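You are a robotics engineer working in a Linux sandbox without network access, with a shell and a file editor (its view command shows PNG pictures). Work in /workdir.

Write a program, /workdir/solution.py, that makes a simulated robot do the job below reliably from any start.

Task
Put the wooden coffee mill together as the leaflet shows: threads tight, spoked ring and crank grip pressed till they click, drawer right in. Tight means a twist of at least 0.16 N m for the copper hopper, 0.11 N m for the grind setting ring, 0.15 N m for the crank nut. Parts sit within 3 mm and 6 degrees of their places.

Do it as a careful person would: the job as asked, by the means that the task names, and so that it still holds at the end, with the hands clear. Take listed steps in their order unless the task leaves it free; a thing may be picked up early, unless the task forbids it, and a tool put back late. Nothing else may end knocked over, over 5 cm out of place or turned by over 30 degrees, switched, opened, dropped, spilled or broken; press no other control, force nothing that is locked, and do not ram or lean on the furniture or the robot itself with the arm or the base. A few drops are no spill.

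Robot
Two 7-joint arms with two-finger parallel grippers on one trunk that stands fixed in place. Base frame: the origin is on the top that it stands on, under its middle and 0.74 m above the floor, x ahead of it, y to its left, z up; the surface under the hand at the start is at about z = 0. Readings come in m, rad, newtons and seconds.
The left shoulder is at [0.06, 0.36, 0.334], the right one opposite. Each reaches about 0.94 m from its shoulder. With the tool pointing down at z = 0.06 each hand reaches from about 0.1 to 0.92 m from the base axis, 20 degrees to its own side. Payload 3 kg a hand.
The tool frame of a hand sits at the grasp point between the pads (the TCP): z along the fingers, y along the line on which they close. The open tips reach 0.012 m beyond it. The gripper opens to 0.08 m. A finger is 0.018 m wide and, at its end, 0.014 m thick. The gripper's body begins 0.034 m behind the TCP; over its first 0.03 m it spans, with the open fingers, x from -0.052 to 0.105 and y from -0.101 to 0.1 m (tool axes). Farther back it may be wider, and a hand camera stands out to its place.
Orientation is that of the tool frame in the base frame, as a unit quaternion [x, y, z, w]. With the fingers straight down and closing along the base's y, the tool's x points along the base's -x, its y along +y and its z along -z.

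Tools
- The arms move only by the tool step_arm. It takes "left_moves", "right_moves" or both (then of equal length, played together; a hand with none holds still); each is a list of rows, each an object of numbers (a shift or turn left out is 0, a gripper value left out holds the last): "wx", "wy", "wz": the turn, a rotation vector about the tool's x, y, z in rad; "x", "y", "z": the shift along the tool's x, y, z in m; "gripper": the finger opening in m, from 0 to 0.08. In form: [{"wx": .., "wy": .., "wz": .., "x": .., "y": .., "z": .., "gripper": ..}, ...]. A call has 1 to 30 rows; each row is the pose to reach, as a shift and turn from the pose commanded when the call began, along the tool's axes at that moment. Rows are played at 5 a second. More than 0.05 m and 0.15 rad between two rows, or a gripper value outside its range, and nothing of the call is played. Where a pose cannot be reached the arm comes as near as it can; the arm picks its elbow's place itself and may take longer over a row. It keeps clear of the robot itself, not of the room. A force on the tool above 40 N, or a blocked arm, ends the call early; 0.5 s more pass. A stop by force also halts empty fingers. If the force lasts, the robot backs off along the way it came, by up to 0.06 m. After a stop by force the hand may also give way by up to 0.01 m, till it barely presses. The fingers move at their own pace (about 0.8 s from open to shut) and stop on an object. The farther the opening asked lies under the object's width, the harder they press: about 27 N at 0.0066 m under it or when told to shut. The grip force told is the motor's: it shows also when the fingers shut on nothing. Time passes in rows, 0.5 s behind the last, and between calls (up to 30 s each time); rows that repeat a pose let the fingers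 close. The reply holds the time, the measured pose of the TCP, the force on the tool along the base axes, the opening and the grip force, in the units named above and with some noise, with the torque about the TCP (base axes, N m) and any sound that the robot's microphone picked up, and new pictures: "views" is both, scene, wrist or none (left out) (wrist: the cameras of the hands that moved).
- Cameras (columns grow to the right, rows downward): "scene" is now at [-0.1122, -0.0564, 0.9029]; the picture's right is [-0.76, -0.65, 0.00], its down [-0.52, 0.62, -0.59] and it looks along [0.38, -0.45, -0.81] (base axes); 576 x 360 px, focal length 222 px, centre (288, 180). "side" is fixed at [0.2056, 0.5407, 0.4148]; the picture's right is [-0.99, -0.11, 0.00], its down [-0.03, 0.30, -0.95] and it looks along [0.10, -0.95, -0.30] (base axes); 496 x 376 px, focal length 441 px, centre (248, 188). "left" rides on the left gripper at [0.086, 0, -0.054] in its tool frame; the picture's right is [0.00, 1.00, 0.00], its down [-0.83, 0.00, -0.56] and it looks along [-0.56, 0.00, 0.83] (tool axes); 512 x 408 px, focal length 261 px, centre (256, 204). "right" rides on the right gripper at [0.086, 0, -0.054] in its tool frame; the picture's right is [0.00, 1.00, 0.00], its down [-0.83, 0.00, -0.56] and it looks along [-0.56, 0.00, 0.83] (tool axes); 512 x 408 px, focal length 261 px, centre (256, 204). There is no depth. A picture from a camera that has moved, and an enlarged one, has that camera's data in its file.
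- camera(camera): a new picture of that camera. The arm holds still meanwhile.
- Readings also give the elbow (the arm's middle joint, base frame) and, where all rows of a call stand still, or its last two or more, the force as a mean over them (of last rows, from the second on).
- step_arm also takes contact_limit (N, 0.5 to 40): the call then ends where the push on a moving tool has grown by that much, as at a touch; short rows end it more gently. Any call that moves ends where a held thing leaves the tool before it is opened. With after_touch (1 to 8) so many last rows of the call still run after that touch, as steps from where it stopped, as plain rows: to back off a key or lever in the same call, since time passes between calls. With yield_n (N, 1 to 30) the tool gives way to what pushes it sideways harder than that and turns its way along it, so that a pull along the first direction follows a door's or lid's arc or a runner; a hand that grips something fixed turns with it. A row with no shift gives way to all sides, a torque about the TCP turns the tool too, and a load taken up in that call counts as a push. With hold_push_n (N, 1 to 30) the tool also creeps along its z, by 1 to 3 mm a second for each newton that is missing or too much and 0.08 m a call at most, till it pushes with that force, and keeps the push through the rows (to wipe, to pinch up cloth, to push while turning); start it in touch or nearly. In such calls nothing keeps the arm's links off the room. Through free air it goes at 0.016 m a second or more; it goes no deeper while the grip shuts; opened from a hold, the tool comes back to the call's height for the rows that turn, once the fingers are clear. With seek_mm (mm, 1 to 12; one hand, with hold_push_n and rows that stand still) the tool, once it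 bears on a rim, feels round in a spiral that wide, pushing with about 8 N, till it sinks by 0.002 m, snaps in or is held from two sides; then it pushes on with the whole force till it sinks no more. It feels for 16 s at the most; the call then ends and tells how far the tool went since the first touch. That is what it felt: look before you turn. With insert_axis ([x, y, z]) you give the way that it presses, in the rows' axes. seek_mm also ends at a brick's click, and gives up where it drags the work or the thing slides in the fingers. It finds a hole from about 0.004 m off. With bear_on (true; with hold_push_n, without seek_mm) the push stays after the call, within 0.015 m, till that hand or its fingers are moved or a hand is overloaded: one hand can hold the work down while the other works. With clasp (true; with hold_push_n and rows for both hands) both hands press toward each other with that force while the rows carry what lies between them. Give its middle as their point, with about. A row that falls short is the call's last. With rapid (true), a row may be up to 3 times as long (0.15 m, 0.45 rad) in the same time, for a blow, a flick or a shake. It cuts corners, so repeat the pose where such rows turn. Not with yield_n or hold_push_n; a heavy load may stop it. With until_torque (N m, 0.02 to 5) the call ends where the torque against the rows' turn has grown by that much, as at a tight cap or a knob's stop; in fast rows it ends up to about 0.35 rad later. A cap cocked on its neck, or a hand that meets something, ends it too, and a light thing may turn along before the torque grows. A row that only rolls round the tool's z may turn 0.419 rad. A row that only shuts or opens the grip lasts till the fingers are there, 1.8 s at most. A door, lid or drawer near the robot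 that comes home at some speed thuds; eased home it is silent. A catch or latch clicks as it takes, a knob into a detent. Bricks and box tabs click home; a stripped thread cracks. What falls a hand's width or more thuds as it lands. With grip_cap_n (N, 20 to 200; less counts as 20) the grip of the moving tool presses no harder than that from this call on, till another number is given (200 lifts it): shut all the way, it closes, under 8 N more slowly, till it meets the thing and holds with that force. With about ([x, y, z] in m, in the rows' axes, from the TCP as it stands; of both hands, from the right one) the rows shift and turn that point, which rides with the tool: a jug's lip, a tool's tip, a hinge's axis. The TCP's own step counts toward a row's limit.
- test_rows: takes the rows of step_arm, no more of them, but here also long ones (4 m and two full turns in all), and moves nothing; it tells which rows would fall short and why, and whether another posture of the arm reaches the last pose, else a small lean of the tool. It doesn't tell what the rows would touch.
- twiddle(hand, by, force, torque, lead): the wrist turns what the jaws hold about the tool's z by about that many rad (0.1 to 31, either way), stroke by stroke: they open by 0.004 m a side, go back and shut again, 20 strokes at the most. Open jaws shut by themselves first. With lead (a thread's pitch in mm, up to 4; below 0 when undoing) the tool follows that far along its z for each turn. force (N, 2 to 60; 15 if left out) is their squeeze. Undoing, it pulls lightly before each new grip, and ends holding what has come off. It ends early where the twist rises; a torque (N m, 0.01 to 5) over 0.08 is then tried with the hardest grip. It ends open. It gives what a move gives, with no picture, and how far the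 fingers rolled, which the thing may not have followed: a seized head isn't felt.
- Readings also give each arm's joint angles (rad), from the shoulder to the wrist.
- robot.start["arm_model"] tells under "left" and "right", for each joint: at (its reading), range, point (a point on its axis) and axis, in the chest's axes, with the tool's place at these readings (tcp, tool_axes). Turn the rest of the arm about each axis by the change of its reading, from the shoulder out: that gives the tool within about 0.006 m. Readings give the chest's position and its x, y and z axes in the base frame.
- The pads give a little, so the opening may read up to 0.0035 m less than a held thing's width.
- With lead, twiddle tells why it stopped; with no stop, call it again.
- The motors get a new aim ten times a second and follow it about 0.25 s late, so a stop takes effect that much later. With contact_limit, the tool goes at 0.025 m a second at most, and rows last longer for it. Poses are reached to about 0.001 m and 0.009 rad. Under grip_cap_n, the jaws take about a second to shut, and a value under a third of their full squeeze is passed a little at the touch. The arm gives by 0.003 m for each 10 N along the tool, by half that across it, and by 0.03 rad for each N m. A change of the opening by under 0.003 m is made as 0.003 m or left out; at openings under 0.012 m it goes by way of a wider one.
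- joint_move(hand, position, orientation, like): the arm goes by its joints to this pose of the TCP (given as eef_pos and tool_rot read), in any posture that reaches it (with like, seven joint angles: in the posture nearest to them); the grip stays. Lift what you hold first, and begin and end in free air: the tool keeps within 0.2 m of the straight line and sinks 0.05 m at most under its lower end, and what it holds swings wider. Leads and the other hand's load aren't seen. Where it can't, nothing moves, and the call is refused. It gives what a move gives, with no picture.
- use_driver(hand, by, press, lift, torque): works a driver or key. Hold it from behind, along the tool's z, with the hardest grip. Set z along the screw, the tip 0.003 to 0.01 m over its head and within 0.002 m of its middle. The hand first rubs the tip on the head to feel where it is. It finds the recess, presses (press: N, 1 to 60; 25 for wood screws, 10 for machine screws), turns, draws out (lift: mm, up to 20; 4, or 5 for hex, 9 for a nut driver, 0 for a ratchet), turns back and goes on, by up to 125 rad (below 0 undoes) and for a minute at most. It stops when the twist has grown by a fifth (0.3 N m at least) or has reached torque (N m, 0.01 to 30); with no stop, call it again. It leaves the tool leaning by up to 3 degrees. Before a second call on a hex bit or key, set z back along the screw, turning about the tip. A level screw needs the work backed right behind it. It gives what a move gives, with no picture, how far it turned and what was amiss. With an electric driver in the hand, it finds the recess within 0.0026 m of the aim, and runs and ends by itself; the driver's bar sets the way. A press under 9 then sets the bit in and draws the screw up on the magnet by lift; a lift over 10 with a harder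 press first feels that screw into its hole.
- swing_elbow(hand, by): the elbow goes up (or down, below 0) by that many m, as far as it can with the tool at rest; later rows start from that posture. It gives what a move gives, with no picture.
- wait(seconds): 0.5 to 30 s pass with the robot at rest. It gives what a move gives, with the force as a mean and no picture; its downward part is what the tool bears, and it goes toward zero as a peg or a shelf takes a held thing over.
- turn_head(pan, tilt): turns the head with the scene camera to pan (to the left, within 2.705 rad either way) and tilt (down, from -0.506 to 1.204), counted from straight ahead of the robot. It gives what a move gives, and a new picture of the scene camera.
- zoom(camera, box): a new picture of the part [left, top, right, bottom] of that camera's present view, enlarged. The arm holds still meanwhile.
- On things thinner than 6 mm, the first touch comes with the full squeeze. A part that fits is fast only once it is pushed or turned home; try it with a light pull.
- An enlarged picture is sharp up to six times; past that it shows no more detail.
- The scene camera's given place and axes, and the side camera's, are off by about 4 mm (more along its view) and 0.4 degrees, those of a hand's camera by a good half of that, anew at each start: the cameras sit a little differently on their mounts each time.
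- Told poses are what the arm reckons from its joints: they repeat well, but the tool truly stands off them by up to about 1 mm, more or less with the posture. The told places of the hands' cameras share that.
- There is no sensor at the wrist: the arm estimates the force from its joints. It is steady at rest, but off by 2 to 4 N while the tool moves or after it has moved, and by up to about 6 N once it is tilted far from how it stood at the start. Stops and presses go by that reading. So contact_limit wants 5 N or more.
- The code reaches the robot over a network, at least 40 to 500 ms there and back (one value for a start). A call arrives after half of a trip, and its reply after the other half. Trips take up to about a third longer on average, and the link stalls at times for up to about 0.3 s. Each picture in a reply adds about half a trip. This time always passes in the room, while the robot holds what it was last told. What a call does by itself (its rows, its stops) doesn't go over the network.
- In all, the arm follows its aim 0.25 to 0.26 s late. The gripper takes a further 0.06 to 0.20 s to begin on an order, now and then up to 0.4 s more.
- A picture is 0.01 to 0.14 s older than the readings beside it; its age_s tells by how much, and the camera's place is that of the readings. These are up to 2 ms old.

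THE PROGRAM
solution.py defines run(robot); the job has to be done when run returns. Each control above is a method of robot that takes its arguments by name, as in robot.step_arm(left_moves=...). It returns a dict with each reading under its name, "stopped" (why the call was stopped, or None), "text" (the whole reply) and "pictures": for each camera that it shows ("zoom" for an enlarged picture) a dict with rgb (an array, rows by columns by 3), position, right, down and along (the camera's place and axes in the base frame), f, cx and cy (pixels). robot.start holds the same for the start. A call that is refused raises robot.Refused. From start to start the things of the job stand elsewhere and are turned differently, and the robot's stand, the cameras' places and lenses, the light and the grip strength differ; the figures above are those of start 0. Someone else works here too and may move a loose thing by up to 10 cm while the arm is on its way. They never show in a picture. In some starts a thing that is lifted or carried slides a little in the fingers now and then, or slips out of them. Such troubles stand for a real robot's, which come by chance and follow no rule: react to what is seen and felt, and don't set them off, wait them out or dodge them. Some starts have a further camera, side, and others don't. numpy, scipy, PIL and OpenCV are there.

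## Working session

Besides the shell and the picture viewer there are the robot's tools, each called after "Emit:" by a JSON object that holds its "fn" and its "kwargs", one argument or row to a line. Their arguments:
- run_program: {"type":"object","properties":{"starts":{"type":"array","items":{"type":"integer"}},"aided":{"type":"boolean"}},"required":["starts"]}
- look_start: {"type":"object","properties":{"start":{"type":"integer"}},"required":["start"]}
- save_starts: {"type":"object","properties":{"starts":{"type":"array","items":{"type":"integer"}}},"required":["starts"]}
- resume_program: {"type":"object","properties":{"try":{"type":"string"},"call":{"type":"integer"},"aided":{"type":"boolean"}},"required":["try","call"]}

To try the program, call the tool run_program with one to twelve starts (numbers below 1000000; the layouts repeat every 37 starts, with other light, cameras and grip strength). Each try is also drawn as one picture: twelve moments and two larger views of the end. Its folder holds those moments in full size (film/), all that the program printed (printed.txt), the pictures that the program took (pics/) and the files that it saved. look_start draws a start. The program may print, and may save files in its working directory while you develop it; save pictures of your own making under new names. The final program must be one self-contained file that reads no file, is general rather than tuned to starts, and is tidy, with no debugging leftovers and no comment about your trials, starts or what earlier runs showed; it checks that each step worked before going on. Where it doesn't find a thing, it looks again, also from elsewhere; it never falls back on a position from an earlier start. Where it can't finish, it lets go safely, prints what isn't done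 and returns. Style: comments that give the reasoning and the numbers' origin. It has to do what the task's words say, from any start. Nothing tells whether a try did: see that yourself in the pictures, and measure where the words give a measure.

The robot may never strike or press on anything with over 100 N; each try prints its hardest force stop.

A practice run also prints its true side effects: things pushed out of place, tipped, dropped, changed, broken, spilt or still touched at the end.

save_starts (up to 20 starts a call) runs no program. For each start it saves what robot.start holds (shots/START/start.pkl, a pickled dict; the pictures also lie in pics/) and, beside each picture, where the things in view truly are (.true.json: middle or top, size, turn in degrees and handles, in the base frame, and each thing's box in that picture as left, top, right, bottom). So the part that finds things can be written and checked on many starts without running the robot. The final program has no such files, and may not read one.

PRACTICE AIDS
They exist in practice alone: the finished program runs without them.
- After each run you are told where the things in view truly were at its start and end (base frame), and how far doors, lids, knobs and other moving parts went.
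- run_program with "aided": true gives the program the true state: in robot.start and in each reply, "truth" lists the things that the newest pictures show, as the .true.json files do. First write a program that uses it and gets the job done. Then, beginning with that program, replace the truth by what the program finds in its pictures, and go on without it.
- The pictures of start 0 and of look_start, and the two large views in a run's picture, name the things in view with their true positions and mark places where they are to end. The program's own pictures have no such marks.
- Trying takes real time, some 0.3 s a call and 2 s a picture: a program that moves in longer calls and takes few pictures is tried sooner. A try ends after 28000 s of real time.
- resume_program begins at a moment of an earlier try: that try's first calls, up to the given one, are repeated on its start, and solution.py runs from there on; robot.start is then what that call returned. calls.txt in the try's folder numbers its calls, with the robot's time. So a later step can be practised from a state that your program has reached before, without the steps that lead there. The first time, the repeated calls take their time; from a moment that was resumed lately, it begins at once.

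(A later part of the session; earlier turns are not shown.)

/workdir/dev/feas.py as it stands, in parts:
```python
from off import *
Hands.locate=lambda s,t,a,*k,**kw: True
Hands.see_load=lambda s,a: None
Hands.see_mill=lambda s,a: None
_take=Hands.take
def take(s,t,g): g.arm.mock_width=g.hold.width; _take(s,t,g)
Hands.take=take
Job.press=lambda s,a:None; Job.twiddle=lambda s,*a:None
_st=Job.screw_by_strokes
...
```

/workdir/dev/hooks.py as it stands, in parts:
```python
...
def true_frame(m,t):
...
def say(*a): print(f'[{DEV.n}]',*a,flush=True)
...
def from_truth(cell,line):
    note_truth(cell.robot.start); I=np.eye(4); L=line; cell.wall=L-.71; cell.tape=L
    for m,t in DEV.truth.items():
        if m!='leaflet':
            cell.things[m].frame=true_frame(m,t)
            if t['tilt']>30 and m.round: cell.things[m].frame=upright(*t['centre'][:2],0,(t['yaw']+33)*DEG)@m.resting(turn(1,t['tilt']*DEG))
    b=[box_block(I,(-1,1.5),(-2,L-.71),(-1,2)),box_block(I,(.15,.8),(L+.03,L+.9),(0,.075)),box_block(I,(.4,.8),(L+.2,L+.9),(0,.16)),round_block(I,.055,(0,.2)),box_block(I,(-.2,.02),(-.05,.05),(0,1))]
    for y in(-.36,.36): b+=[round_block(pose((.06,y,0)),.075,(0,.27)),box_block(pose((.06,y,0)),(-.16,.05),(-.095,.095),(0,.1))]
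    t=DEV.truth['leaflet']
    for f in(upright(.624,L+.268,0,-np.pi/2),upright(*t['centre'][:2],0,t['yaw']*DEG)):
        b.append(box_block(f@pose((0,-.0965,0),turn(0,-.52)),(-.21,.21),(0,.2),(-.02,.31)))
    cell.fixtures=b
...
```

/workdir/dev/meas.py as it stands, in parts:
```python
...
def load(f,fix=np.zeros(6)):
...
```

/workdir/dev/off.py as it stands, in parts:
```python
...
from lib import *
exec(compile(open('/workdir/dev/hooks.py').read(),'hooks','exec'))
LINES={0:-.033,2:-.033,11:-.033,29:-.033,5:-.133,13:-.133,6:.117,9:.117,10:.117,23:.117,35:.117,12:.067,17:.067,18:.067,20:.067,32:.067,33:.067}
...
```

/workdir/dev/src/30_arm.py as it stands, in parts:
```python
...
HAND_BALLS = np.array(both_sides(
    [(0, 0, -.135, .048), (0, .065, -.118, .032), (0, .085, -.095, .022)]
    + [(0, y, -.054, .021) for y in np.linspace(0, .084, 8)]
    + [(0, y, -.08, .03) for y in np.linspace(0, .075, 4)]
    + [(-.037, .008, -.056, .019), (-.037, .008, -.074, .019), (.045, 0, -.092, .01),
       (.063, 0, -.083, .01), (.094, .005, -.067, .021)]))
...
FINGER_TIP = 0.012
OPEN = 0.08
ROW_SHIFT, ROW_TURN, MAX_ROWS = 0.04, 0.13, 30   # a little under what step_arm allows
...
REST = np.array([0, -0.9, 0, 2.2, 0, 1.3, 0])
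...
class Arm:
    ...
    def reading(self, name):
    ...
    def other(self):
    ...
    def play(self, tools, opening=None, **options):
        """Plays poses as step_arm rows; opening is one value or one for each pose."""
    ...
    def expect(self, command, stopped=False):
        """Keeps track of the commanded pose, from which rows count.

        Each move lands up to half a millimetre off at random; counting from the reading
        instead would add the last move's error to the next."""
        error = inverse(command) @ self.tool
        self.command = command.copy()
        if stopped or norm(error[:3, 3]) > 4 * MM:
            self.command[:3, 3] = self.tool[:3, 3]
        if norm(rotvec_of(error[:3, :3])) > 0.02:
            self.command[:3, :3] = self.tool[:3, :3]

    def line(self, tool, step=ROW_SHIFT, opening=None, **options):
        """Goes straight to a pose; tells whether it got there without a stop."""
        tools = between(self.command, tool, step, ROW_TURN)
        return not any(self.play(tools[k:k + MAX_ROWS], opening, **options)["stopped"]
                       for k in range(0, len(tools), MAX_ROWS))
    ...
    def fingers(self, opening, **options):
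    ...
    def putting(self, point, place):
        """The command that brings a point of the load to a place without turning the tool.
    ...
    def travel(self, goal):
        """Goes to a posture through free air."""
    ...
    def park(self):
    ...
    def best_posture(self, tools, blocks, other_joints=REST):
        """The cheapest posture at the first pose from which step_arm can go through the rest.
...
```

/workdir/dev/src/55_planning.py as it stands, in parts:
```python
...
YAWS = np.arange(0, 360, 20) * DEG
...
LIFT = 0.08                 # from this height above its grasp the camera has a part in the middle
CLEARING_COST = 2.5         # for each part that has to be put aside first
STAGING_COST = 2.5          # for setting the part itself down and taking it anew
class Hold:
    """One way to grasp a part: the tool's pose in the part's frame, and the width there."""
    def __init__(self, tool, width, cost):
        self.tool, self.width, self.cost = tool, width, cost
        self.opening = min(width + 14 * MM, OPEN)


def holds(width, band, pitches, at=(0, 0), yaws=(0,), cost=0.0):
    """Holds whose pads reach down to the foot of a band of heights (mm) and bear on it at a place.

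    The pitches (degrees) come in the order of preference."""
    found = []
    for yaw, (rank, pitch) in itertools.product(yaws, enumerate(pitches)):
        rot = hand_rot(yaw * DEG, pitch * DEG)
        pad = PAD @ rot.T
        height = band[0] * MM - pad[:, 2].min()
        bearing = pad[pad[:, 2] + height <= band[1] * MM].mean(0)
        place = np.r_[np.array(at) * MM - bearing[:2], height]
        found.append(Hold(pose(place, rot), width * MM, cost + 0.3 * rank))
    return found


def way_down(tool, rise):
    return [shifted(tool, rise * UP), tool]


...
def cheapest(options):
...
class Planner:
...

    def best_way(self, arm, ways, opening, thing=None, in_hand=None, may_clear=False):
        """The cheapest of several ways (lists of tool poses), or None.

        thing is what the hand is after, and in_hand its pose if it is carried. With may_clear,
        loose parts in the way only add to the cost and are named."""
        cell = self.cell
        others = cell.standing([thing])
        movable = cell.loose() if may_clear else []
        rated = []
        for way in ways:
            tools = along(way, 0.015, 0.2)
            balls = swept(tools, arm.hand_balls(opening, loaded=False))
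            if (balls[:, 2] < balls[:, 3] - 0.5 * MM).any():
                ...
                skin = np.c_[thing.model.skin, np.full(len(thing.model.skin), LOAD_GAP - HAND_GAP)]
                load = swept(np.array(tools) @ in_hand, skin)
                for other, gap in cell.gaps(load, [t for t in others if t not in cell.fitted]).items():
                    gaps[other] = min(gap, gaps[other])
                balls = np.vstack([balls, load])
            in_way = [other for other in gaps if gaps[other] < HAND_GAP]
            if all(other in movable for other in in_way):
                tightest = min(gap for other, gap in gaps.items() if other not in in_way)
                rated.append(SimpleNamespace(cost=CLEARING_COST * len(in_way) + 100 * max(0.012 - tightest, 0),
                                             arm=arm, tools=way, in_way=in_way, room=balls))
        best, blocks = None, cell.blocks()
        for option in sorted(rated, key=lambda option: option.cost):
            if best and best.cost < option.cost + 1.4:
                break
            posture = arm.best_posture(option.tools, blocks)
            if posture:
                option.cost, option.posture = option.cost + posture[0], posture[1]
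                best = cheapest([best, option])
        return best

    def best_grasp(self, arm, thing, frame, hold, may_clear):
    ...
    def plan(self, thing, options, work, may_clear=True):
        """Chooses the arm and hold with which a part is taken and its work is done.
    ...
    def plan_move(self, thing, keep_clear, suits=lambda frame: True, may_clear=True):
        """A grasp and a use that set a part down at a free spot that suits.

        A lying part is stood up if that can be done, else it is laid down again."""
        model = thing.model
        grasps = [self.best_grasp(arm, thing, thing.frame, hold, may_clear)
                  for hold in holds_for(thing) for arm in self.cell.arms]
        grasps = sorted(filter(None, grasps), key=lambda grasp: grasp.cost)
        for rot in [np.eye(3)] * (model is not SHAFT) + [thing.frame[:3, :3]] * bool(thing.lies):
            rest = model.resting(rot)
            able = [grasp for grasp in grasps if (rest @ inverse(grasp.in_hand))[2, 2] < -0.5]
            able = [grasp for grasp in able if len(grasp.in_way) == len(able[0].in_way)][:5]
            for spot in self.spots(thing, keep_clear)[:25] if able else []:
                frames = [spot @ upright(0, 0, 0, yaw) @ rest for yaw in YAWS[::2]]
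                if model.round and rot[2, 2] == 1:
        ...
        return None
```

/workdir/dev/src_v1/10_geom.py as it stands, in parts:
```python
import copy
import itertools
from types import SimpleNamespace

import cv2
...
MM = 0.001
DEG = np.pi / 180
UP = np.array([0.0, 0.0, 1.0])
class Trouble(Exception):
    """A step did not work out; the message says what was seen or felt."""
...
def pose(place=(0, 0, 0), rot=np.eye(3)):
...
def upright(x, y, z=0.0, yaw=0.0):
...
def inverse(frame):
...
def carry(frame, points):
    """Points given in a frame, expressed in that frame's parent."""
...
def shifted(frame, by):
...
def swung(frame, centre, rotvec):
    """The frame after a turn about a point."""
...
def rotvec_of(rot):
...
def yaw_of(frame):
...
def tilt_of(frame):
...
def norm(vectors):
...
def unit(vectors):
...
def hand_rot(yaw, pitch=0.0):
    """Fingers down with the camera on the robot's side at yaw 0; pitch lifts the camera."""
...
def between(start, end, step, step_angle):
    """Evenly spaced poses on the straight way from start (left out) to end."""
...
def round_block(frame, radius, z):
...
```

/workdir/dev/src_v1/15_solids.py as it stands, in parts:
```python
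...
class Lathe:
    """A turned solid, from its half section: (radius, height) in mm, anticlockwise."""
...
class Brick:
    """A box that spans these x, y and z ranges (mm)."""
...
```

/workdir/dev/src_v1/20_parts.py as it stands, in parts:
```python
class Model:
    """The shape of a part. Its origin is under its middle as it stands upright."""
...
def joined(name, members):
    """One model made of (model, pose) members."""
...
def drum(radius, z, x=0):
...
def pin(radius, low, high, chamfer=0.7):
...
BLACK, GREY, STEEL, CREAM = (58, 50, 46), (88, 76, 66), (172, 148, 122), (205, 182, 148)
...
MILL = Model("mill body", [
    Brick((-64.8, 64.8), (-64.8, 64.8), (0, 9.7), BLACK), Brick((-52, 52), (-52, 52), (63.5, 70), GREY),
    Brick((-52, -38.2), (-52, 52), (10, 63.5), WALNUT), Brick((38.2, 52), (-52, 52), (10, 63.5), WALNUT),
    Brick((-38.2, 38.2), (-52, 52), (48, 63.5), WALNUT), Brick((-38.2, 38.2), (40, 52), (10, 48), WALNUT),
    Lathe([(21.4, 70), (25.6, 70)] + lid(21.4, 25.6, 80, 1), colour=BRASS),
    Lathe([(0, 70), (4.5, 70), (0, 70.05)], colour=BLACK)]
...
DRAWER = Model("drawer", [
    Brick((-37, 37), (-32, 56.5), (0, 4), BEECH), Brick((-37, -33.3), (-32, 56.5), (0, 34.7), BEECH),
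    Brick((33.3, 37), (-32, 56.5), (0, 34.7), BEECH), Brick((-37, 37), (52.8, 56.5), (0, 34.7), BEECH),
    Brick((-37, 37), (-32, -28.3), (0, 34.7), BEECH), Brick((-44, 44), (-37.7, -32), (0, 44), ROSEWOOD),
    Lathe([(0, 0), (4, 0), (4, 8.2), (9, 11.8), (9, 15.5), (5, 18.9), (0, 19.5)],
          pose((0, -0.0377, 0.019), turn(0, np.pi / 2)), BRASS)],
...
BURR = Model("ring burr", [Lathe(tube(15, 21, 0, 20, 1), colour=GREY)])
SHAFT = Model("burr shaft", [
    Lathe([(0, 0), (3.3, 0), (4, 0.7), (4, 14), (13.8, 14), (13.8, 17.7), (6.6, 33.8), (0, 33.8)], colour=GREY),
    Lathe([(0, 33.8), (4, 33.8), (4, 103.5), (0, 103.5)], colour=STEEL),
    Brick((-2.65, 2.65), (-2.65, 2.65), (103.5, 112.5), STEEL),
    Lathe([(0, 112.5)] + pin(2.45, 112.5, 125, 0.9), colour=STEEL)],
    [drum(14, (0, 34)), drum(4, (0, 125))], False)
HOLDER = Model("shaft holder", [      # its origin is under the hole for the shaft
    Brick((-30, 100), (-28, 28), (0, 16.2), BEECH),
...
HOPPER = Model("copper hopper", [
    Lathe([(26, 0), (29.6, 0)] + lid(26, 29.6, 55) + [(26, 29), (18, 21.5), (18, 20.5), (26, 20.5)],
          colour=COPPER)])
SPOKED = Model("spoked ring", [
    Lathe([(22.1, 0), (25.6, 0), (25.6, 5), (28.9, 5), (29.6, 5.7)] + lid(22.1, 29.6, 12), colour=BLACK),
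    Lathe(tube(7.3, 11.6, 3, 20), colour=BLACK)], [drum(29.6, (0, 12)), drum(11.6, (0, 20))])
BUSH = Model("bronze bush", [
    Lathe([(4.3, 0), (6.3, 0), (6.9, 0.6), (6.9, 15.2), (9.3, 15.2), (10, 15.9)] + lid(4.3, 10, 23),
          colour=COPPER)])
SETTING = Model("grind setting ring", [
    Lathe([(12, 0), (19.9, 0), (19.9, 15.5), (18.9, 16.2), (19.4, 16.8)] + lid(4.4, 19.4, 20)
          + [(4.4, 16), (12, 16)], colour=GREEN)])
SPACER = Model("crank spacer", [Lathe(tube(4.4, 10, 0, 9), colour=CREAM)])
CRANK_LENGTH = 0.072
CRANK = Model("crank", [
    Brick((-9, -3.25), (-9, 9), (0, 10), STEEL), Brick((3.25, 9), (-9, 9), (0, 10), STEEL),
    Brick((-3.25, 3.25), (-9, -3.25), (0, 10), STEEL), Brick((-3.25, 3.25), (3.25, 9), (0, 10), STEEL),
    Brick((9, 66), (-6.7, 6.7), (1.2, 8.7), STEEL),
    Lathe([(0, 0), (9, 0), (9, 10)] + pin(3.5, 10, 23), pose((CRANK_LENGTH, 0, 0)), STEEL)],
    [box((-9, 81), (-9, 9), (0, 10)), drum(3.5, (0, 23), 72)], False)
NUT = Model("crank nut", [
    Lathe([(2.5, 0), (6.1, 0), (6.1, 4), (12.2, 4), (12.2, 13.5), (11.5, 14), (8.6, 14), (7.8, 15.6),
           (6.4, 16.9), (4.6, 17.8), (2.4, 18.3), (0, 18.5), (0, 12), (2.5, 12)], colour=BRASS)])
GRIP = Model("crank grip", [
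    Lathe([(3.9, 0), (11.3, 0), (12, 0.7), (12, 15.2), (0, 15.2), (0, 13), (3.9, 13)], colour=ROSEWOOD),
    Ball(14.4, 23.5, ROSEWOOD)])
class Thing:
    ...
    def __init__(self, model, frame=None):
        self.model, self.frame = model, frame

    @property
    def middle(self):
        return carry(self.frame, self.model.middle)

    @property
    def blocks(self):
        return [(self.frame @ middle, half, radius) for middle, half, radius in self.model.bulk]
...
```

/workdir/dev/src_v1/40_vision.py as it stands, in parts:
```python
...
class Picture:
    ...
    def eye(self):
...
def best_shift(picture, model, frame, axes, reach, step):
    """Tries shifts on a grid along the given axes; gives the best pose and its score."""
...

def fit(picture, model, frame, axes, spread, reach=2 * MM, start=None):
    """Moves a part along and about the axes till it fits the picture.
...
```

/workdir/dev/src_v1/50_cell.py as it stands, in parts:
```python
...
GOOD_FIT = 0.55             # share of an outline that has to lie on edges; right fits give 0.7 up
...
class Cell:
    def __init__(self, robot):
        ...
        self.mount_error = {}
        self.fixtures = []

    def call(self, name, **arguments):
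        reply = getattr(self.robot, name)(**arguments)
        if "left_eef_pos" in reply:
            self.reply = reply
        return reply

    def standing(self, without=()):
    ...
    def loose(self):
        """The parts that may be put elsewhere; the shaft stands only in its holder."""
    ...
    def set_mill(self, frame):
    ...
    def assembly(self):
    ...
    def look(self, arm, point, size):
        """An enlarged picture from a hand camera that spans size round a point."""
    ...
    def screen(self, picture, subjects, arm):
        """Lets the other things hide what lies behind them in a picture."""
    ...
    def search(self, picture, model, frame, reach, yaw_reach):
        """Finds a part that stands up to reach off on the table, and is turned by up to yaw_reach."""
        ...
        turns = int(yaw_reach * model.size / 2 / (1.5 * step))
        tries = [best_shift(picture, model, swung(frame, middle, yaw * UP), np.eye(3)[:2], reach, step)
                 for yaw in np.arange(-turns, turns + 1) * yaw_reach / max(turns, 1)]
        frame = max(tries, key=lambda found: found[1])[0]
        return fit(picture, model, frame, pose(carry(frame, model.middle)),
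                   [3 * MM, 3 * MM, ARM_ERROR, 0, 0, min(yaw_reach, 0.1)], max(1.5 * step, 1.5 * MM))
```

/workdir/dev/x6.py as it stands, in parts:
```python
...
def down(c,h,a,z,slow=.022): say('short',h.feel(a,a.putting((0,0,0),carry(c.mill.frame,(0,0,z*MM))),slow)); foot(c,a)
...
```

```bash
cd /workdir; python3 - <<'E'
p='dev/src/55_planning.py'; s=open(p).read()
s=s.replace("for hold in holds_for(thing) for arm","for hold in HOLDS[model] for arm")
s=s.replace('''def way_down(tool, rise):''','''# Up to 55 degrees a hold can put a part on the mill; the steeper ones are for lying parts.
LEANS = (0, 20, -20, 35, -35, 45, -45, 55, -55, 70, -70, 88, -88)

# The band of each hold is what stays free once the part is on the mill. Over the shaft,
# whose tip would meet the palm, the planner finds that only the leaning holds will do.
HOLDS = {
    MILL: holds(51.2, (71.5, 80), (0,), yaws=range(0, 360, 30)),
    DRAWER: [hold for side in (1, -1) for hold in
             holds(74, (12, 34), side * np.array([15, 30, 0]), (0, -20), (-90 * side,))
             + holds(3.7, (17, 34), side * np.array([15, 30, 0]), (35.15, -18), (-90 * side,), 1.5)
             + holds(3.7, (17, 34), side * np.array([15, 30, 0]), (-35.15, -18), (-90 * side,), 1.5)
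             + holds(74, (12, 34), side * np.array([-15, -30]), (0, 10), (-90 * side,), 2.0)
             + holds(3.7, (17, 34), (0, 20, -20), (0, 54.65), (90 + 90 * side,), 2.0)],
    BURR: holds(42, (11, 19), LEANS),
    SHAFT: holds(8, (84, 103), LEANS),
    HOPPER: holds(59.2, (32, 54), (40, 35, 45, 0, 20, -20, -45, 55, 88, -88)),
    SPOKED: holds(23.2, (12.5, 20), (35, 45, 0, 20, -20, -45)),
    BUSH: holds(20, (17, 23), LEANS),
    SETTING: holds(39.8, (9, 20), LEANS),
    SPACER: holds(20, (1.5, 9), LEANS),
    CRANK: holds(18, (1.5, 10), (0, 20, -20), yaws=(0, 180)),
    NUT: holds(24.4, (4.5, 14), LEANS),
    # The ball sits where the pads' grooves cross, 3 mm beyond the TCP.
    GRIP: [Hold(pose((0, 0, 0.0235), hand_rot(0, pitch * DEG)) @ pose((0, 0, -0.003)), 0.0288, 0.3 * rank)
           for rank, pitch in enumerate(LEANS)],
}


def way_down(tool, rise):''')
s=s.replace('''def holds(width''','''def holds(width''')
s=s.replace('''        self.opening = min(width + 14 * MM, OPEN)
''','''        self.opening = min(width + 14 * MM, OPEN)
        self.lean = tilt_of(tool @ np.diag([1, -1, -1, 1]))
''')
s=s.replace('''    def best_way(self, arm, ways, opening, thing=None, in_hand=None, may_clear=False):
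        """The cheapest of several ways (lists of tool poses), or None.

        thing is what the hand is after, and in_hand its pose if it is carried. With may_clear,
        loose parts in the way only add to the cost and are named."""''','''    def best_way(self, arm, ways, opening, thing=None, in_hand=None, may_clear=False, other_joints=REST):
        """The cheapest of several ways (lists of tool poses), or None.

        thing is what the hand is after, and in_hand its pose if it is carried. With may_clear,
        loose parts in the way only add to the cost and are named."""''')
s=s.replace("arm.best_posture(option.tools, blocks)","arm.best_posture(option.tools, blocks, other_joints)")
s=s.replace("cost=CLEARING_COST * len(in_way) + 100 * max(0.012 - tightest, 0),\n                                             arm=arm, tools=way,","cost=CLEARING_COST * len(in_way) + 100 * max(0.012 - tightest, 0),\n                                             arm=arm, tools=way,")
s=s.rstrip()+"\n"
open(p,'w').write(s)

p='dev/src/20_parts.py'; s=open(p).read()
s=s.replace('''    Lathe([(0, 33.8), (4, 33.8), (4, 103.5), (0, 103.5)], colour=STEEL),
    Brick((-2.65, 2.65), (-2.65, 2.65), (103.5, 112.5), STEEL),
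    Lathe([(0, 112.5)] + pin(2.45, 112.5, 125, 0.9), colour=STEEL)],
    [drum(14, (0, 34)), drum(4, (0, 125))], False)
''','''    Lathe([(0, 33.8), (4, 33.8), (4, 103.5), (0, 103.5)], colour=STEEL),
    Lathe([(0, 112.5)] + pin(2.45, 112.5, 125, 0.9), colour=STEEL)],
    [drum(14, (0, 34)), drum(4, (0, 125))])
SQUARE = Model("shaft's square", [Brick((-2.65, 2.65), (-2.65, 2.65), (103.5, 112.5), STEEL)], round_=False)
''')
s=s.replace('''        self.model, self.frame = model, frame

    @property
    def middle''','''        self.model, self.frame = model, frame
        self.hint = None        # where it was when it got lost

    def lose(self, place):
        self.frame, self.hint = None, place

    @property
    def middle''')
open(p,'w').write(s)

p='dev/src/30_arm.py'; s=open(p).read()
s=s.replace('''        if norm(rotvec_of(error[:3, :3])) > 0.02:
            self.command[:3, :3] = self.tool[:3, :3]
''','''        if norm(rotvec_of(error[:3, :3])) > 0.02:
            self.command[:3, :3] = self.tool[:3, :3]
        if self.load and (self.width < self.hold.width - 5 * MM or "left the tool" in self.cell.reply["text"]):
            thing, self.load = self.load, None
            thing.lose(self.tool[:3, 3])
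            raise Trouble(f"the {thing} slipped out of the fingers")
''')
open(p,'w').write(s)

p='dev/src/40_vision.py'; s=open(p).read()
s=s.replace('''def fit(picture''','''def best_turn(picture, model, frame, centre, yaws, reach, step):
    """The same for several turns about the upright through a centre, with shifts on the level."""
    return max((best_shift(picture, model, swung(frame, centre, yaw * UP), np.eye(3)[:2], reach, step)
                for yaw in yaws), key=lambda found: found[1])


def fit(picture''')
open(p,'w').write(s)
p='dev/src/50_cell.py'; s=open(p).read()
s=s.replace('''        tries = [best_shift(picture, model, swung(frame, middle, yaw * UP), np.eye(3)[:2], reach, step)
                 for yaw in np.arange(-turns, turns + 1) * yaw_reach / max(turns, 1)]
        frame = max(tries, key=lambda found: found[1])[0]
''','''        yaws = np.arange(-turns, turns + 1) * yaw_reach / max(turns, 1)
        frame = best_turn(picture, model, frame, middle, yaws, reach, step)[0]
''')
s=s.replace('''        if "left_eef_pos" in reply:
            self.reply = reply
''','''        if "left_eef_pos" in reply:
            self.reply = reply
        self.sounds += re.findall(r"heard: (.*)", reply["text"])
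''').replace('''        self.fixtures = []
''','''        self.fixtures = []
        self.sounds = []
''')
open(p,'w').write(s)
p='dev/src/10_geom.py'; s=open(p).read()
s=s.replace("import itertools\n","import itertools\nimport re\n")
open(p,'w').write(s)
E
cat > dev/src/60_handling.py <<'E'


# --------------------------------------------------------------------------------------
# Taking parts and setting them down.
# --------------------------------------------------------------------------------------
TOUCH = 7.0                 # N; the force reading is off by up to 4 N on the move


class Hands(Planner):
    # ---- moving ----
    def go(self, way):
        """Brings an arm to the beginning of a way, with the other arm parked."""
        way.arm.other.park()
        way.arm.travel(way.posture)

    def feel(self, arm, goal, slow=0.0, limit=TOUCH):
        """Goes straight to a pose, ending at a touch; gives how far it stayed short.

        A stop comes a quarter of a second late, so the last stretch is done in short rows.
        The force reading can stop the hand in free air, so a stop counts only if the next
        try gets no farther."""
        short = np.inf
        for _ in range(5):
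            far, start, tools = norm((goal - arm.command)[:3, 3]), arm.command, []
            if far > slow + 2 * MM and short == np.inf:
                start = pose(goal[:3, 3] + (start - goal)[:3, 3] * slow / far, goal[:3, :3])
                tools = between(arm.command, start, 0.01, 0.05)
            tools += between(start, goal, 1.5 * MM, 0.05)
            stopped = any(arm.play(tools[k:k + MAX_ROWS], contact_limit=limit)["stopped"]
                          for k in range(0, len(tools), MAX_ROWS))
            before, short = short, norm((goal - arm.tool)[:3, 3])
            if not stopped or before - short < 0.7 * MM:
                break
        return short

    # ---- looking ----
    def face(self, point, distance, arms, headings=YAWS):
        """Takes a hand camera to where it looks down at a point along one of the headings.

        Gives the arm, or None if none gets there."""
        options = []
        for arm in arms:
            ahead = carry(self.cell.mount[arm], (0, 0, distance))
            ways = [[pose(point, hand_rot(heading, pitch * DEG)) @ pose(-ahead)]
                    for heading in headings for pitch in (0, 15)]
            options.append(self.best_way(arm, ways, OPEN))
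        way = cheapest(options)
        if way:
            self.go(way)
            return way.arm

    def locate(self, thing, arm, reach=0.015):
        """Places a part anew from where the hand is."""
        cell = self.cell
        picture = cell.look(arm, thing.middle, thing.model.size + 2 * reach)
        cell.screen(picture, [thing], arm)
        turns = 0 if thing.model.round and not thing.lies else 12 * DEG
        frame, share = cell.search(picture, thing.model, thing.frame, reach, turns)
        if share < GOOD_FIT:
            thing.lose(thing.middle)
            raise Trouble(f"the {thing} is not where it was")
        frame[2, 3] = thing.frame[2, 3]
        thing.frame = frame

    def see_load(self, arm):
        """Looks how the part truly sits in the fingers."""
        cell, model = self.cell, arm.load.model
        picture = cell.look(arm, carry(arm.tool @ arm.in_hand, model.middle), model.size + 0.012)
        frame = picture.tool @ arm.in_hand
        start, _ = best_shift(picture, model, frame, UP[None], 4 * MM, 0.5 * MM)
        askew = 3 * DEG if model is GRIP else 0.5 * DEG       # flat pads do not set a ball straight
        frame, share = fit(picture, model, frame, picture.tool,
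                           [0.6 * MM, 0.3 * MM, 0.8 * MM, askew, 2 * DEG, askew], 1.2 * MM, start)
        if share < GOOD_FIT:
            raise Trouble(f"the {arm.load} does not sit in the fingers as it was taken")
        arm.in_hand = inverse(picture.tool) @ frame

    def see_mill(self, arm):
        """Places the mill anew as this arm's camera sees it; the two arms differ by up to 3 mm."""
        cell, model = self.cell, self.cell.assembly()
        frame = upright(*cell.mill.frame[:2, 3], 0, yaw_of(cell.mill.frame))
        picture = cell.look(arm, carry(frame, model.middle), 0.19)
        cell.screen(picture, cell.fitted, arm)
        frame, share = cell.search(picture, model, frame, 0.02, 6 * DEG)
        if share < GOOD_FIT:
            raise Trouble("the mill is not where it was")
        cell.set_mill(frame)
        return picture

    def inspect(self, arms, headings=YAWS):
        """Looks at the mill from where a camera has all of it in view; gives the arm and the picture."""
        top = max(thing.frame[2, 3] + thing.model.height for thing in self.cell.fitted)
        arm = self.face(carry(self.cell.mill.frame, (0, 0, top - 0.03)), 0.21, arms, headings)
        if arm is None:
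            raise Trouble("no camera gets a view of the mill")
        if arm.width < 0.05:
            arm.fingers(OPEN)
        return arm, self.see_mill(arm)

    # ---- taking and leaving ----
    def close_on(self, thing, arm, hold, tool):
        """Comes down to a part from above and shuts the fingers on it."""
        arm.line(shifted(tool, 0.045 * UP))
        if self.feel(arm, tool) > 2 * MM:
            raise Trouble(f"the hand met something on its way to the {thing}")
        arm.fingers(0)
        if not -4 * MM < arm.width - hold.width < 2 * MM:
            raise Trouble(f"the fingers did not close on the {thing}")
        arm.load, arm.in_hand, arm.hold = thing, inverse(arm.tool) @ thing.frame, hold
        # The fingers push the part to their middle.
        arm.in_hand[1, 3] = inverse(hold.tool)[1, 3]

    def take(self, thing, grasp):
        self.go(grasp)
        grasp.arm.fingers(grasp.hold.opening)
        self.locate(thing, grasp.arm)
        self.close_on(thing, grasp.arm, grasp.hold, thing.frame @ inverse(grasp.in_hand))

    def bring(self, arm, work):
        """Lifts the load and carries it to the beginning of the best way that does the work."""
        arm.rise(LIFT, 0.015)
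        way = self.best_way(arm, work(inverse(arm.in_hand)), arm.hold.opening, arm.load, arm.in_hand)
        if way is None:
            raise Trouble(f"no way to bring the {arm.load}")
        self.go(way)
        return way

    def let_go(self, arm):
        arm.load.frame, arm.load = arm.tool @ arm.in_hand, None
        arm.fingers(arm.hold.opening)

    def set_down(self, way):
        """Lowers the load along a way till it rests on the table, and leaves it there."""
        arm, thing = way.arm, way.arm.load
        spot = way.tools[-1] @ arm.in_hand
        self.see_load(arm)
        tool = spot @ inverse(arm.in_hand)
        arm.line(shifted(tool, 0.025 * UP))
        self.feel(arm, shifted(tool, -1 * MM * UP), 0.008)
        self.let_go(arm)
        thing.frame = spot
        arm.rise(LIFT)
        self.locate(thing, arm)

    def move(self, thing, keep_clear, suits=lambda frame: True, depth=2):
        """Puts a part elsewhere on the table; tells whether there was a way."""
        grasp = self.plan_move(thing, keep_clear, suits, depth > 0)
        if grasp and grasp.in_way:
            return (self.move(grasp.in_way[0], keep_clear + [grasp.room, grasp.use.room], depth=depth - 1)
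                    and self.move(thing, keep_clear, suits, depth))
        if grasp:
            self.take(thing, grasp)
            self.set_down(self.bring(grasp.arm, grasp.work))
        return grasp is not None

    def prepare(self, thing, options, work):
        """Moves parts about till a hand can take this one and do its work; gives that grasp."""
        for _ in range(10):
            grasp, uses = self.plan(thing, options, work)
            if not uses:
                break

            def suits(frame):
                pairs = [(use.arm, use.hold) for use in uses[:2]]
                if tilt_of(frame) > 0.5:
                    # Laid down again, it has to point so that a leaning hand can stand it up.
                    pairs = [(arm, hold) for arm in self.cell.arms for hold in HOLDS[thing.model]
                             if grasp is None and 30 * DEG < hold.lean < 56 * DEG]
                trials = (self.best_grasp(arm, thing, frame, hold, False) for arm, hold in pairs)
                return any(trial and trial.cost - trial.hold.cost < 3.5 for trial in trials)

            # Where no good hold for the work is to be had as the part stands, it is set down anew.
            if grasp is None or grasp.use.cost > uses[0].cost + STAGING_COST:
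                if thing in self.cell.loose() and self.move(thing, [uses[0].room], suits):
                    continue
            if grasp is None:
                break
            in_way = grasp.in_way + grasp.use.in_way
            if not in_way:
                return grasp
            if not self.move(in_way[0], [grasp.room, grasp.use.room]):
                break
        raise Trouble(f"no hand can take the {thing} to its place")
E
cat > dev/src/70_job.py <<'E'


# --------------------------------------------------------------------------------------
# The job, in the leaflet's order. Places are given on the mill.
# --------------------------------------------------------------------------------------
SEATS = {model: pose(np.array(place) * MM) for model, place in {
    DRAWER: (0, -20, 10), BURR: (0, 0, 70), SHAFT: (0, 0, 58), HOPPER: (0, 0, 70), SPOKED: (0, 0, 120),
    BUSH: (0, 0, 124.8), SETTING: (0, 0, 132), SPACER: (0, 0, 152), CRANK: (0, 0, 161),
    NUT: (0, 0, 171), GRIP: (72, 0, 171)}.items()}
# How far over its seat a part first meets something that guides it, and how far over it the
# part then comes to rest, on the start of its thread or on its catch (mm).
ENTRY = {BURR: 10, SHAFT: 12, HOPPER: 10, SPOKED: 5, BUSH: 47, SETTING: 8, SPACER: 20, CRANK: 22, NUT: 12, GRIP: 13}
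RESTS = {HOPPER: 4.5, SPOKED: 1.6, SETTING: 4.5, NUT: 5.5, GRIP: 2}
PITCH = {HOPPER: 1.5 * MM, SETTING: 1.5 * MM, NUT: 0.8 * MM}
STROKE = 2.0        # rad
PECKS = np.array([(0, 0), (0, 0), (1, 0), (-1, 0), (0, 1), (0, -1), (1.8, 0), (-1.8, 0), (1.2, 1.2), (-1.2, -1.2),
                  (1.2, -1.2), (-1.2, 1.2)]) * MM
DROOP = swung(np.eye(4), np.array([0.009, 0, 0]), (0, 7 * DEG, 0))    # the crank, till its nut is tight


class Job(Hands):
    def on_mill(self, x, y, z):
        return carry(self.cell.mill.frame, np.array([x, y, z]) * MM)

    def foot(self, arm):
        """Where the load's origin is on the mill."""
        return (inverse(self.cell.mill.frame) @ arm.tool @ arm.in_hand)[:3, 3]

    def note_fitted(self, thing, on_mill):
        self.cell.fitted[thing] = on_mill
        self.cell.set_mill(self.cell.mill.frame)

    # ---- drawer ----
    def drawer_ways(self, grasp, mill=None):
        """Down in front of the opening, and in till the fingers are near the mill."""
        mill = self.cell.mill.frame if mill is None else mill
        return [[mill @ pose(np.array(place) * MM) @ grasp
                 for place in ((0, -116, 90), (0, -116, 11.5), (0, -59, 11.5))]]

    def turn_mill(self):
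        """Slides the mill round by its collar where it opens towards something that stays."""
        cell, mill, drawer = self.cell, self.cell.mill, self.cell.things[DRAWER]
        for _ in range(10):
            start, options = mill.frame, []

            def lane(frame):
                mill.frame = frame
                found = cheapest(self.best_way(arm, self.drawer_ways(hold.tool), hold.opening, drawer,
                                               inverse(hold.tool), True)
                                 for arm in cell.arms for hold in HOLDS[DRAWER] if hold.cost < 0.5)
                mill.frame = start
                return found

            if lane(start):
                return
            for yaw in np.array([25, -25, 45, -45, 65, -65, 90, -90]) * DEG:
                for shift in np.array([(0, 0, 0), (-20, 0, 0), (0, 20, 0), (0, -20, 0)]) * MM:
                    end = shifted(start @ upright(0, 0, 0, yaw), shift)
                    use = lane(end)
                    for arm, hold in itertools.product(cell.arms, HOLDS[MILL]) if use else []:
                        ways = [way_down(start @ hold.tool, LIFT) + way_down(end @ hold.tool, LIFT)[::-1]]
                        way = self.best_way(arm, ways, hold.opening, mill, inverse(hold.tool), True)
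                        if way:
                            way.cost += use.cost + 2 * abs(yaw)
                            way.hold, way.in_hand, way.end, way.use = hold, inverse(hold.tool), end, use
                            options.append(way)
                    if options:
                        break
                if options:
                    break
            way = cheapest(options)
            if way is None:
                break
            if way.in_way:
                self.move(way.in_way[0], [way.room, way.use.room])
                continue
            self.take(mill, way)
            way.arm.line(way.end @ way.hold.tool, 0.005)
            self.let_go(way.arm)
            way.arm.rise(LIFT)
            self.see_mill(way.arm)
        raise Trouble("there is no room in front of the mill for the drawer")

    def see_front(self, arms):
        return self.inspect(arms, yaw_of(self.cell.mill.frame) + np.array([90, 65, 115, 40, 140]) * DEG)

    def start_drawer(self, drawer):
        """Slides the drawer in as far as the fingers can go with it."""
        self.turn_mill()
        grasp = self.prepare(drawer, HOLDS[DRAWER], self.drawer_ways)
        arm, back = grasp.arm, (0, DRAWER.high[1], 0)
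        self.see_front([arm])       # now, since the drawer in the hand hides the mill
        self.take(drawer, grasp)
        self.bring(arm, self.drawer_ways)
        self.see_load(arm)
        arm.line(self.drawer_ways(inverse(arm.in_hand))[0][1], 0.015)
        arm.line(arm.putting(back, self.on_mill(0, -57, 11.5)))
        if self.feel(arm, arm.putting(back, self.on_mill(0, -2.5, 11.5))) > 5 * MM:
            arm.line(arm.putting(back, self.on_mill(0, -60, 11.5)), 0.01)
            raise Trouble("the drawer caught on its way in")
        self.let_go(arm)
        self.note_fitted(drawer, pose((0, -0.059, 0.010)))
        arm.rise(LIFT)

    def push_drawer(self, drawer):
        """Pushes the knob with shut fingers. The mill slides at 7 N, so this cannot force anything."""
        cell = self.cell

        def ways():
            # The pads' side is 9 mm from the TCP. At 38 mm the tips are level with the knob's middle.
            out = cell.fitted[drawer][1, 3] + DRAWER.low[1] - 0.02
            home = SEATS[DRAWER][1, 3] + DRAWER.low[1] - 0.009
            return [[cell.mill.frame @ pose(place, hand_rot(side * np.pi / 2, -side * pitch * DEG))
                     for place in ((0, out, 0.11), (0, out, 0.038), (0, home + 2 * MM, 0.038))]
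                    for side in (1, -1) for pitch in (0, 10, 20)]

        way = cheapest(self.best_way(arm, ways(), 0, drawer) for arm in cell.arms)
        if way:
            self.see_front([way.arm])
            way = self.best_way(way.arm, ways(), 0, drawer)
        if way is None:
            raise Trouble("no hand reaches the drawer's knob")
        arm = way.arm
        self.go(way)
        arm.fingers(0)
        self.feel(arm, way.tools[1])
        self.feel(arm, way.tools[2], 0.012)
        arm.line(way.tools[1], 0.02)
        arm.rise(LIFT, 0.02)
        self.note_fitted(drawer, SEATS[DRAWER])
        return arm

    # ---- parts that go on from above ----
    def seats(self, model):
        """The poses on the mill that a part may take."""
        if model is CRANK:
            return [upright(0, 0, 0, self.square + k * np.pi / 2) @ SEATS[CRANK] for k in range(4)]
        seat = SEATS[model]
        if model is GRIP:
            seat = upright(0, 0, 0, yaw_of(self.cell.fitted[self.cell.things[CRANK]])) @ seat
        return [seat @ upright(0, 0, 0, spin) for spin in YAWS]

    def work_on(self, model, rise):
        """The ways down to a part's seat; the hopper needs room for a stroke there, too."""
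        twist = STROKE if model is HOPPER else 0

        def work(grasp):
            places = [self.cell.mill.frame @ seat for seat in self.seats(model)]
            return [way_down(place @ grasp, rise) + [place @ upright(0, 0, 0, -twist) @ grasp] for place in places]
        return work

    @staticmethod
    def holds_on(model):
        """twiddle needs the tool along the thread."""
        return [hold for hold in HOLDS[model] if hold.lean < (1 if model in (SETTING, NUT) else 56) * DEG]

    def lower_on(self, thing):
        """Fetches a part and lowers it till it rests; the hand still holds it then."""
        cell, model = self.cell, thing.model
        top = max(other.frame[2, 3] + other.model.height for other in cell.fitted)
        rise = top + 0.012 - SEATS[model][2, 3]
        work = self.work_on(model, rise)
        grasp = self.prepare(thing, self.holds_on(model), work)
        self.take(thing, grasp)
        arm = grasp.arm
        way = self.bring(arm, work)
        planned = inverse(cell.mill.frame) @ way.tools[1] @ arm.in_hand
        rest, taken = SEATS[model][2, 3] + RESTS.get(model, 0) * MM, arm.in_hand
        for askew in np.array([0, 12, -12, 24, -24] if model is CRANK else [0, 0, 0]) * DEG:
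            self.see_load(arm)
            # Heights are known better from the grasp than from the picture, unless the part has slid.
            if abs((arm.tool @ (arm.in_hand - taken))[2, 3]) > 2 * MM:
                taken = arm.in_hand
            self.see_mill(arm)
            on_mill = planned @ upright(0, 0, 0, askew)
            above = shifted(cell.mill.frame @ on_mill @ inverse(arm.in_hand), rise * UP)
            arm.line(shifted(above, -5 * MM * UP))
            goal = np.r_[carry(cell.mill.frame, on_mill[:3, 3])[:2], rest - 3 * MM]
            sideways, stuck = unit(arm.tool[:3, 1] * (1, 1, 0)), None
            # If it lands on a rim, it is lifted a little and tried a millimetre or two aside.
            for offset in PECKS[:6] if model is CRANK else PECKS:
                aim = goal + offset[0] * np.cross(sideways, UP) + offset[1] * sideways
                if stuck:
                    arm.line(arm.putting((0, 0, 0), np.r_[aim[:2], stuck + 2 * MM]))
                self.feel(arm, arm.putting((0, 0, 0), aim), 0.1 if stuck else (ENTRY[model] + 7) * MM)
                stuck = (arm.tool @ arm.in_hand)[2, 3]
                if (arm.tool @ taken)[2, 3] < rest + (2 if model in (SPOKED, SETTING) else 3) * MM:
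                    self.note_fitted(thing, on_mill @ DROOP if model is CRANK else on_mill)
                    return arm
            arm.line(above, 0.01)
        raise Trouble(f"the {thing} does not go down to its place")

    def leave(self, arm):
        self.let_go(arm)
        self.cell.set_mill(self.cell.mill.frame)
        arm.rise(0.07, 0.02)

    # ---- threads and catches ----
    def screw_by_strokes(self, arm):
        """Screws the hopper down with the leaning hand, which twiddle cannot do.

        The torque reading drifts as the arm moves, so a stop counts only if the next try
        ends at once, too."""
        axis, first = self.on_mill(0, 0, 100), arm.command

        def at(angle, before):
            sunk = min(PITCH[HOPPER] * (before + angle) / (2 * np.pi), RESTS[HOPPER] * MM)
            return shifted(swung(first, axis, -angle * UP), -sunk * UP)

        for done in np.arange(0, 5 * 2 * np.pi, STROKE):
            angle, last_stop = 0.0, -np.inf
            while angle < STROKE - 0.05:
                step = 0.02 if angle - last_stop < 0.15 else 0.1
                angles = np.arange(angle + step, STROKE + step / 2, step)[:20]
                stopped = arm.play([at(a, done) for a in angles], until_torque=0.3)["stopped"]
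                angle = -rotvec_of(arm.tool[:3, :3] @ first[:3, :3].T)[2] if stopped else angles[-1]
                if stopped and angle - last_stop < 0.1:
                    return
                last_stop = angle if stopped else last_stop
            arm.fingers(arm.hold.opening)
            arm.line(at(0, done + STROKE))
            arm.fingers(0)
        raise Trouble("the hopper does not get tight")

    def twiddle(self, arm, torque):
        for _ in range(4):
            reply = self.cell.call("twiddle", hand=arm.side, by=31, force=15, torque=torque,
                                   lead=PITCH[arm.load.model] / MM)
            arm.expect(arm.tool, True)
            if "rose" in reply["text"]:
                return

    def press(self, arm):
        """Pushes straight down, two millimetres at a time, till the catch is heard."""
        self.cell.sounds.clear()
        for _ in range(8):
            arm.play([shifted(arm.command, -0.5 * MM * k * UP) for k in range(1, 5)], contact_limit=30)
            if re.search("snap|click", " ".join(self.cell.sounds)):
                return
            if arm.reading("wrist_force")[2] > 33:
                break
        raise Trouble("no click was heard")

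    # ---- crank ----
    def see_square(self):
        """Looks how the shaft's square stands; the shaft turns freely and has been brushed."""
        cell = self.cell
        arm, _ = self.inspect(cell.arms)
        frame = cell.things[SHAFT].frame @ upright(0, 0, 0, -yaw_of(cell.fitted[cell.things[SHAFT]]))
        picture = cell.look(arm, carry(frame, SQUARE.middle), 0.03)
        cell.screen(picture, [], arm)
        frame, _ = best_turn(picture, SQUARE, frame, frame[:3, 3], np.arange(-45, 45, 3) * DEG, 1.5 * MM, 0.2 * MM)
        self.square = yaw_of(inverse(cell.mill.frame) @ frame)
        return picture, frame

    def see_crank(self, arms):
        """Looks which way the crank points; gives the angle from the leaflet's direction."""
        cell, crank, grip = self.cell, self.cell.things[CRANK], self.cell.things[GRIP]
        arm, _ = self.inspect(arms)
        turning = [thing for thing in (crank, grip) if thing in cell.fitted]
        picture = cell.look(arm, self.on_mill(0, 0, 170), 0.18)
        cell.screen(picture, turning, arm)
        model = joined("crank", [(thing.model, inverse(crank.frame) @ thing.frame) for thing in turning])
        axis = self.on_mill(0, 0, 166)
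        frame, _ = best_turn(picture, model, crank.frame, axis, np.arange(0, 360, 2.5) * DEG, 0, 2 * MM)
        frame, share = fit(picture, model, frame, pose(axis), [0.5 * MM] * 3 + [1 * DEG, 1 * DEG, 3 * DEG])
        if share < GOOD_FIT:
            raise Trouble("the crank is not seen on the shaft")
        change = upright(0, 0, 0, yaw_of(frame) - yaw_of(crank.frame))
        for thing in turning:
            self.note_fitted(thing, change @ cell.fitted[thing])
        return yaw_of(cell.fitted[crank])

    def stop_crank(self, arm):
        """Holds the other hand's shut fingers into the crank's circle, level, under the turning hand.

        Without that, shaft and crank go round with the nut."""
        cell, helper = self.cell, arm.other
        crank = cell.things[CRANK].frame[:3, 0]
        ways = []
        for heading, pitch in itertools.product(YAWS, np.array([-90, -100, -80, 90, 100]) * DEG):
            rot = hand_rot(heading, pitch)
            inward = unit(rot[:, 2] * (1, 1, 0))
            if -inward @ crank < np.cos(30 * DEG):
                tool = pose(self.on_mill(0, 0, 163) - CRANK_LENGTH * inward, rot)
                ways.append([shifted(tool, -0.06 * inward), tool])
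        sweep = norm(HAND_BALLS[:, :2]) + HAND_BALLS[:, 3]
        cell.fixtures.append(round_block(pose(arm.tool[:3, 3]), sweep.max(), (0.027, 0.15)))
        try:
            way = self.best_way(helper, ways, 0, other_joints=arm.joints)
            if way is None:
                raise Trouble("the other hand does not reach the crank")
            helper.fingers(0)
            helper.travel(way.posture)
            helper.retreat = way.tools[0]
            self.feel(helper, way.tools[1])
        finally:
            cell.fixtures.pop()
        return way

    def aim_crank(self):
        """Turns the crank by its tight nut till it points as in the leaflet."""
        cell, nut, hold = self.cell, self.cell.things[NUT], HOLDS[NUT][0]
        for _ in range(4):
            angle = self.see_crank(cell.arms)
            if abs(angle) < 1.2 * DEG:
                return

            def ways():
                tools = [cell.mill.frame @ seat @ hold.tool for seat in self.seats(NUT)]
                return [way_down(tool, 0.06) + [tool @ upright(0, 0, 0, angle)] for tool in tools]

            way = cheapest(self.best_way(arm, ways(), hold.opening, nut) for arm in cell.arms)
            if way is None:
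                break
            arm, on_mill = way.arm, inverse(cell.mill.frame) @ way.tools[1]
            self.go(way)
            arm.fingers(hold.opening)
            self.see_mill(arm)
            self.close_on(nut, arm, hold, cell.mill.frame @ on_mill)
            arm.line(arm.command @ upright(0, 0, 0, angle))
            for thing in (cell.things[CRANK], cell.things[GRIP]):
                if thing in cell.fitted:
                    cell.fitted[thing] = upright(0, 0, 0, -angle) @ cell.fitted[thing]
            self.leave(arm)
        raise Trouble("the crank does not point as in the leaflet")

    def press_grip(self, grip):
        """Presses on the ball with both finger tips, which keep it from swinging away."""
        cell = self.cell

        def ways():
            top = carry(grip.frame, (0, 0, GRIP.height + FINGER_TIP))
            return [way_down(pose(top + 4 * MM * UP, hand_rot(yaw_of(cell.things[CRANK].frame) + side)), 0.05)
                    for side in (0, np.pi)]

        way = cheapest(self.best_way(arm, ways(), 0.014, grip) for arm in cell.arms)
        if way is None:
            raise Trouble("no hand gets above the crank grip")
        arm = way.arm
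        self.go(way)
        self.see_mill(arm)
        self.locate(grip, arm, 0.005)
        arm.fingers(0.014)
        tool = pose(ways()[0][1][:3, 3], way.tools[1][:3, :3])
        arm.line(shifted(tool, 0.004 * UP))
        self.feel(arm, shifted(tool, -0.008 * UP), 0.02)
        try:
            self.press(arm)
        finally:
            arm.rise(0.06, 0.02)
        return arm

    def fit(self, thing):
        cell, model = self.cell, thing.model
        if model is DRAWER:
            self.start_drawer(thing)
            self.push_drawer(thing)
            return
        if model is CRANK:
            self.see_square()
        arm = self.lower_on(thing)
        if model is HOPPER:
            self.screw_by_strokes(arm)
        elif model is SPOKED:
            self.press(arm)
        elif model is SETTING:
            self.twiddle(arm, 0.2)
        elif model is NUT:
            way = self.stop_crank(arm)
            self.twiddle(arm, 0.25)
            way.arm.line(way.tools[0])
            way.arm.park()
            crank = cell.things[CRANK]
            self.note_fitted(crank, cell.fitted[crank] @ inverse(DROOP))
        self.leave(arm)
        if model is NUT:
            self.aim_crank()
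        if model is GRIP:
            self.press_grip(thing)
            self.aim_crank()
E
python3 - <<'E'
p='/workdir/dev/feas.py'; s=open(p).read()
s=s.replace("Hands.locate=lambda s,t,a,*k,**kw: True","Hands.locate=lambda s,t,a,*k,**kw: None")
s=s.replace("""_take=Hands.take
def take(s,t,g): g.arm.mock_width=g.hold.width; _take(s,t,g)
Hands.take=take
""","""_co=Hands.close_on
def close_on(s,t,a,h,tool): a.mock_width=h.width; _co(s,t,a,h,tool)
Hands.close_on=close_on
def see_square(s): s.inspect(s.cell.arms); s.square=np.random.uniform(-.7,.7)
Job.see_square=see_square
def see_crank(s,arms): s.inspect(arms); return yaw_of(s.cell.fitted[s.cell.things[CRANK]])
Job.see_crank=see_crank
_sc=Job.stop_crank
def stop_crank(s,a):
    w=_sc(s,a); say('post',w.arm.side,'cost %.1f'%w.cost,w.tools[1][:3,2],w.tools[1][2,0]); return w
Job.stop_crank=stop_crank
""")
open(p,'w').write(s)
p='/workdir/dev/hooks.py'; s=open(p).read()
s=s.replace("""            cell.things[m].frame=true_frame(m,t)
""","""            cell.things[m].frame=true_frame(m,t)
            if m is not SHAFT: cell.things[m].frame[2,3]=0
""")
open(p,'w').write(s)
E
cd dev; (timeout 560 python3 feas.py 3 0 2 4 5 7 8 9 10 > /tmp/fa.txt 2>&1 &) ; timeout 560 python3 feas.py 19 20 21 23 26 27 28 31 > /tmp/fb.txt 2>&1; grep -hE 'RESULT|post|MOCK|unknown' /tmp/fa.txt /tmp/fb.txt | cut -c1-200
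```

```text
RESULT 3 FAIL Trouble('the other hand does not reach the crank') 33s
RESULT 0 FAIL Trouble('no hand can take the bronze bush to its place') 34s
[18] !!! MOCK bad line right False gap 0.006 [ 0.35 -0.32  0.12] rise line <genexpr>
[221] post left cost 2.7 [ 0.17 -0.98 -0.  ] 1.0
RESULT 2 ok 35s 269 calls
RESULT 4 FAIL Trouble('the other hand does not reach the crank') 26s
[16] !!! MOCK bad line right False gap 0.012 [ 0.35 -0.43  0.12] rise line <genexpr>
[226] post left cost 2.7 [ 0.75 -0.63  0.17] 0.984807753012208
RESULT 5 FAIL Trouble('no hand can take the crank grip to its place') 43s
[224] post left cost 2.4 [-0.17 -0.98 -0.  ] 1.0
RESULT 19 FAIL Trouble('the other hand does not reach the crank') 38s
RESULT 20 FAIL Trouble('no hand can take the drawer to its place') 11s
[220] post left cost 2.4 [-0.17 -0.98 -0.  ] 1.0
RESULT 21 FAIL Trouble('no hand can take the crank grip to its place') 32s
RESULT 23 FAIL Trouble('no hand can take the crank nut to its place') 38s
[244] post left cost 2.4 [-0.17 -0.98 -0.  ] 1.0
RESULT 26 FAIL Trouble('no hand can take the crank grip to its place') 40s
RESULT 27 FAIL Trouble('no hand can take the drawer to its place') 1s
[237] post left cost 2.4 [-0.17 -0.98 -0.  ] 1.0
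RESULT 28 ok 45s 278 calls
RESULT 31 FAIL Trouble('no hand can take the drawer to its place') 4s
```

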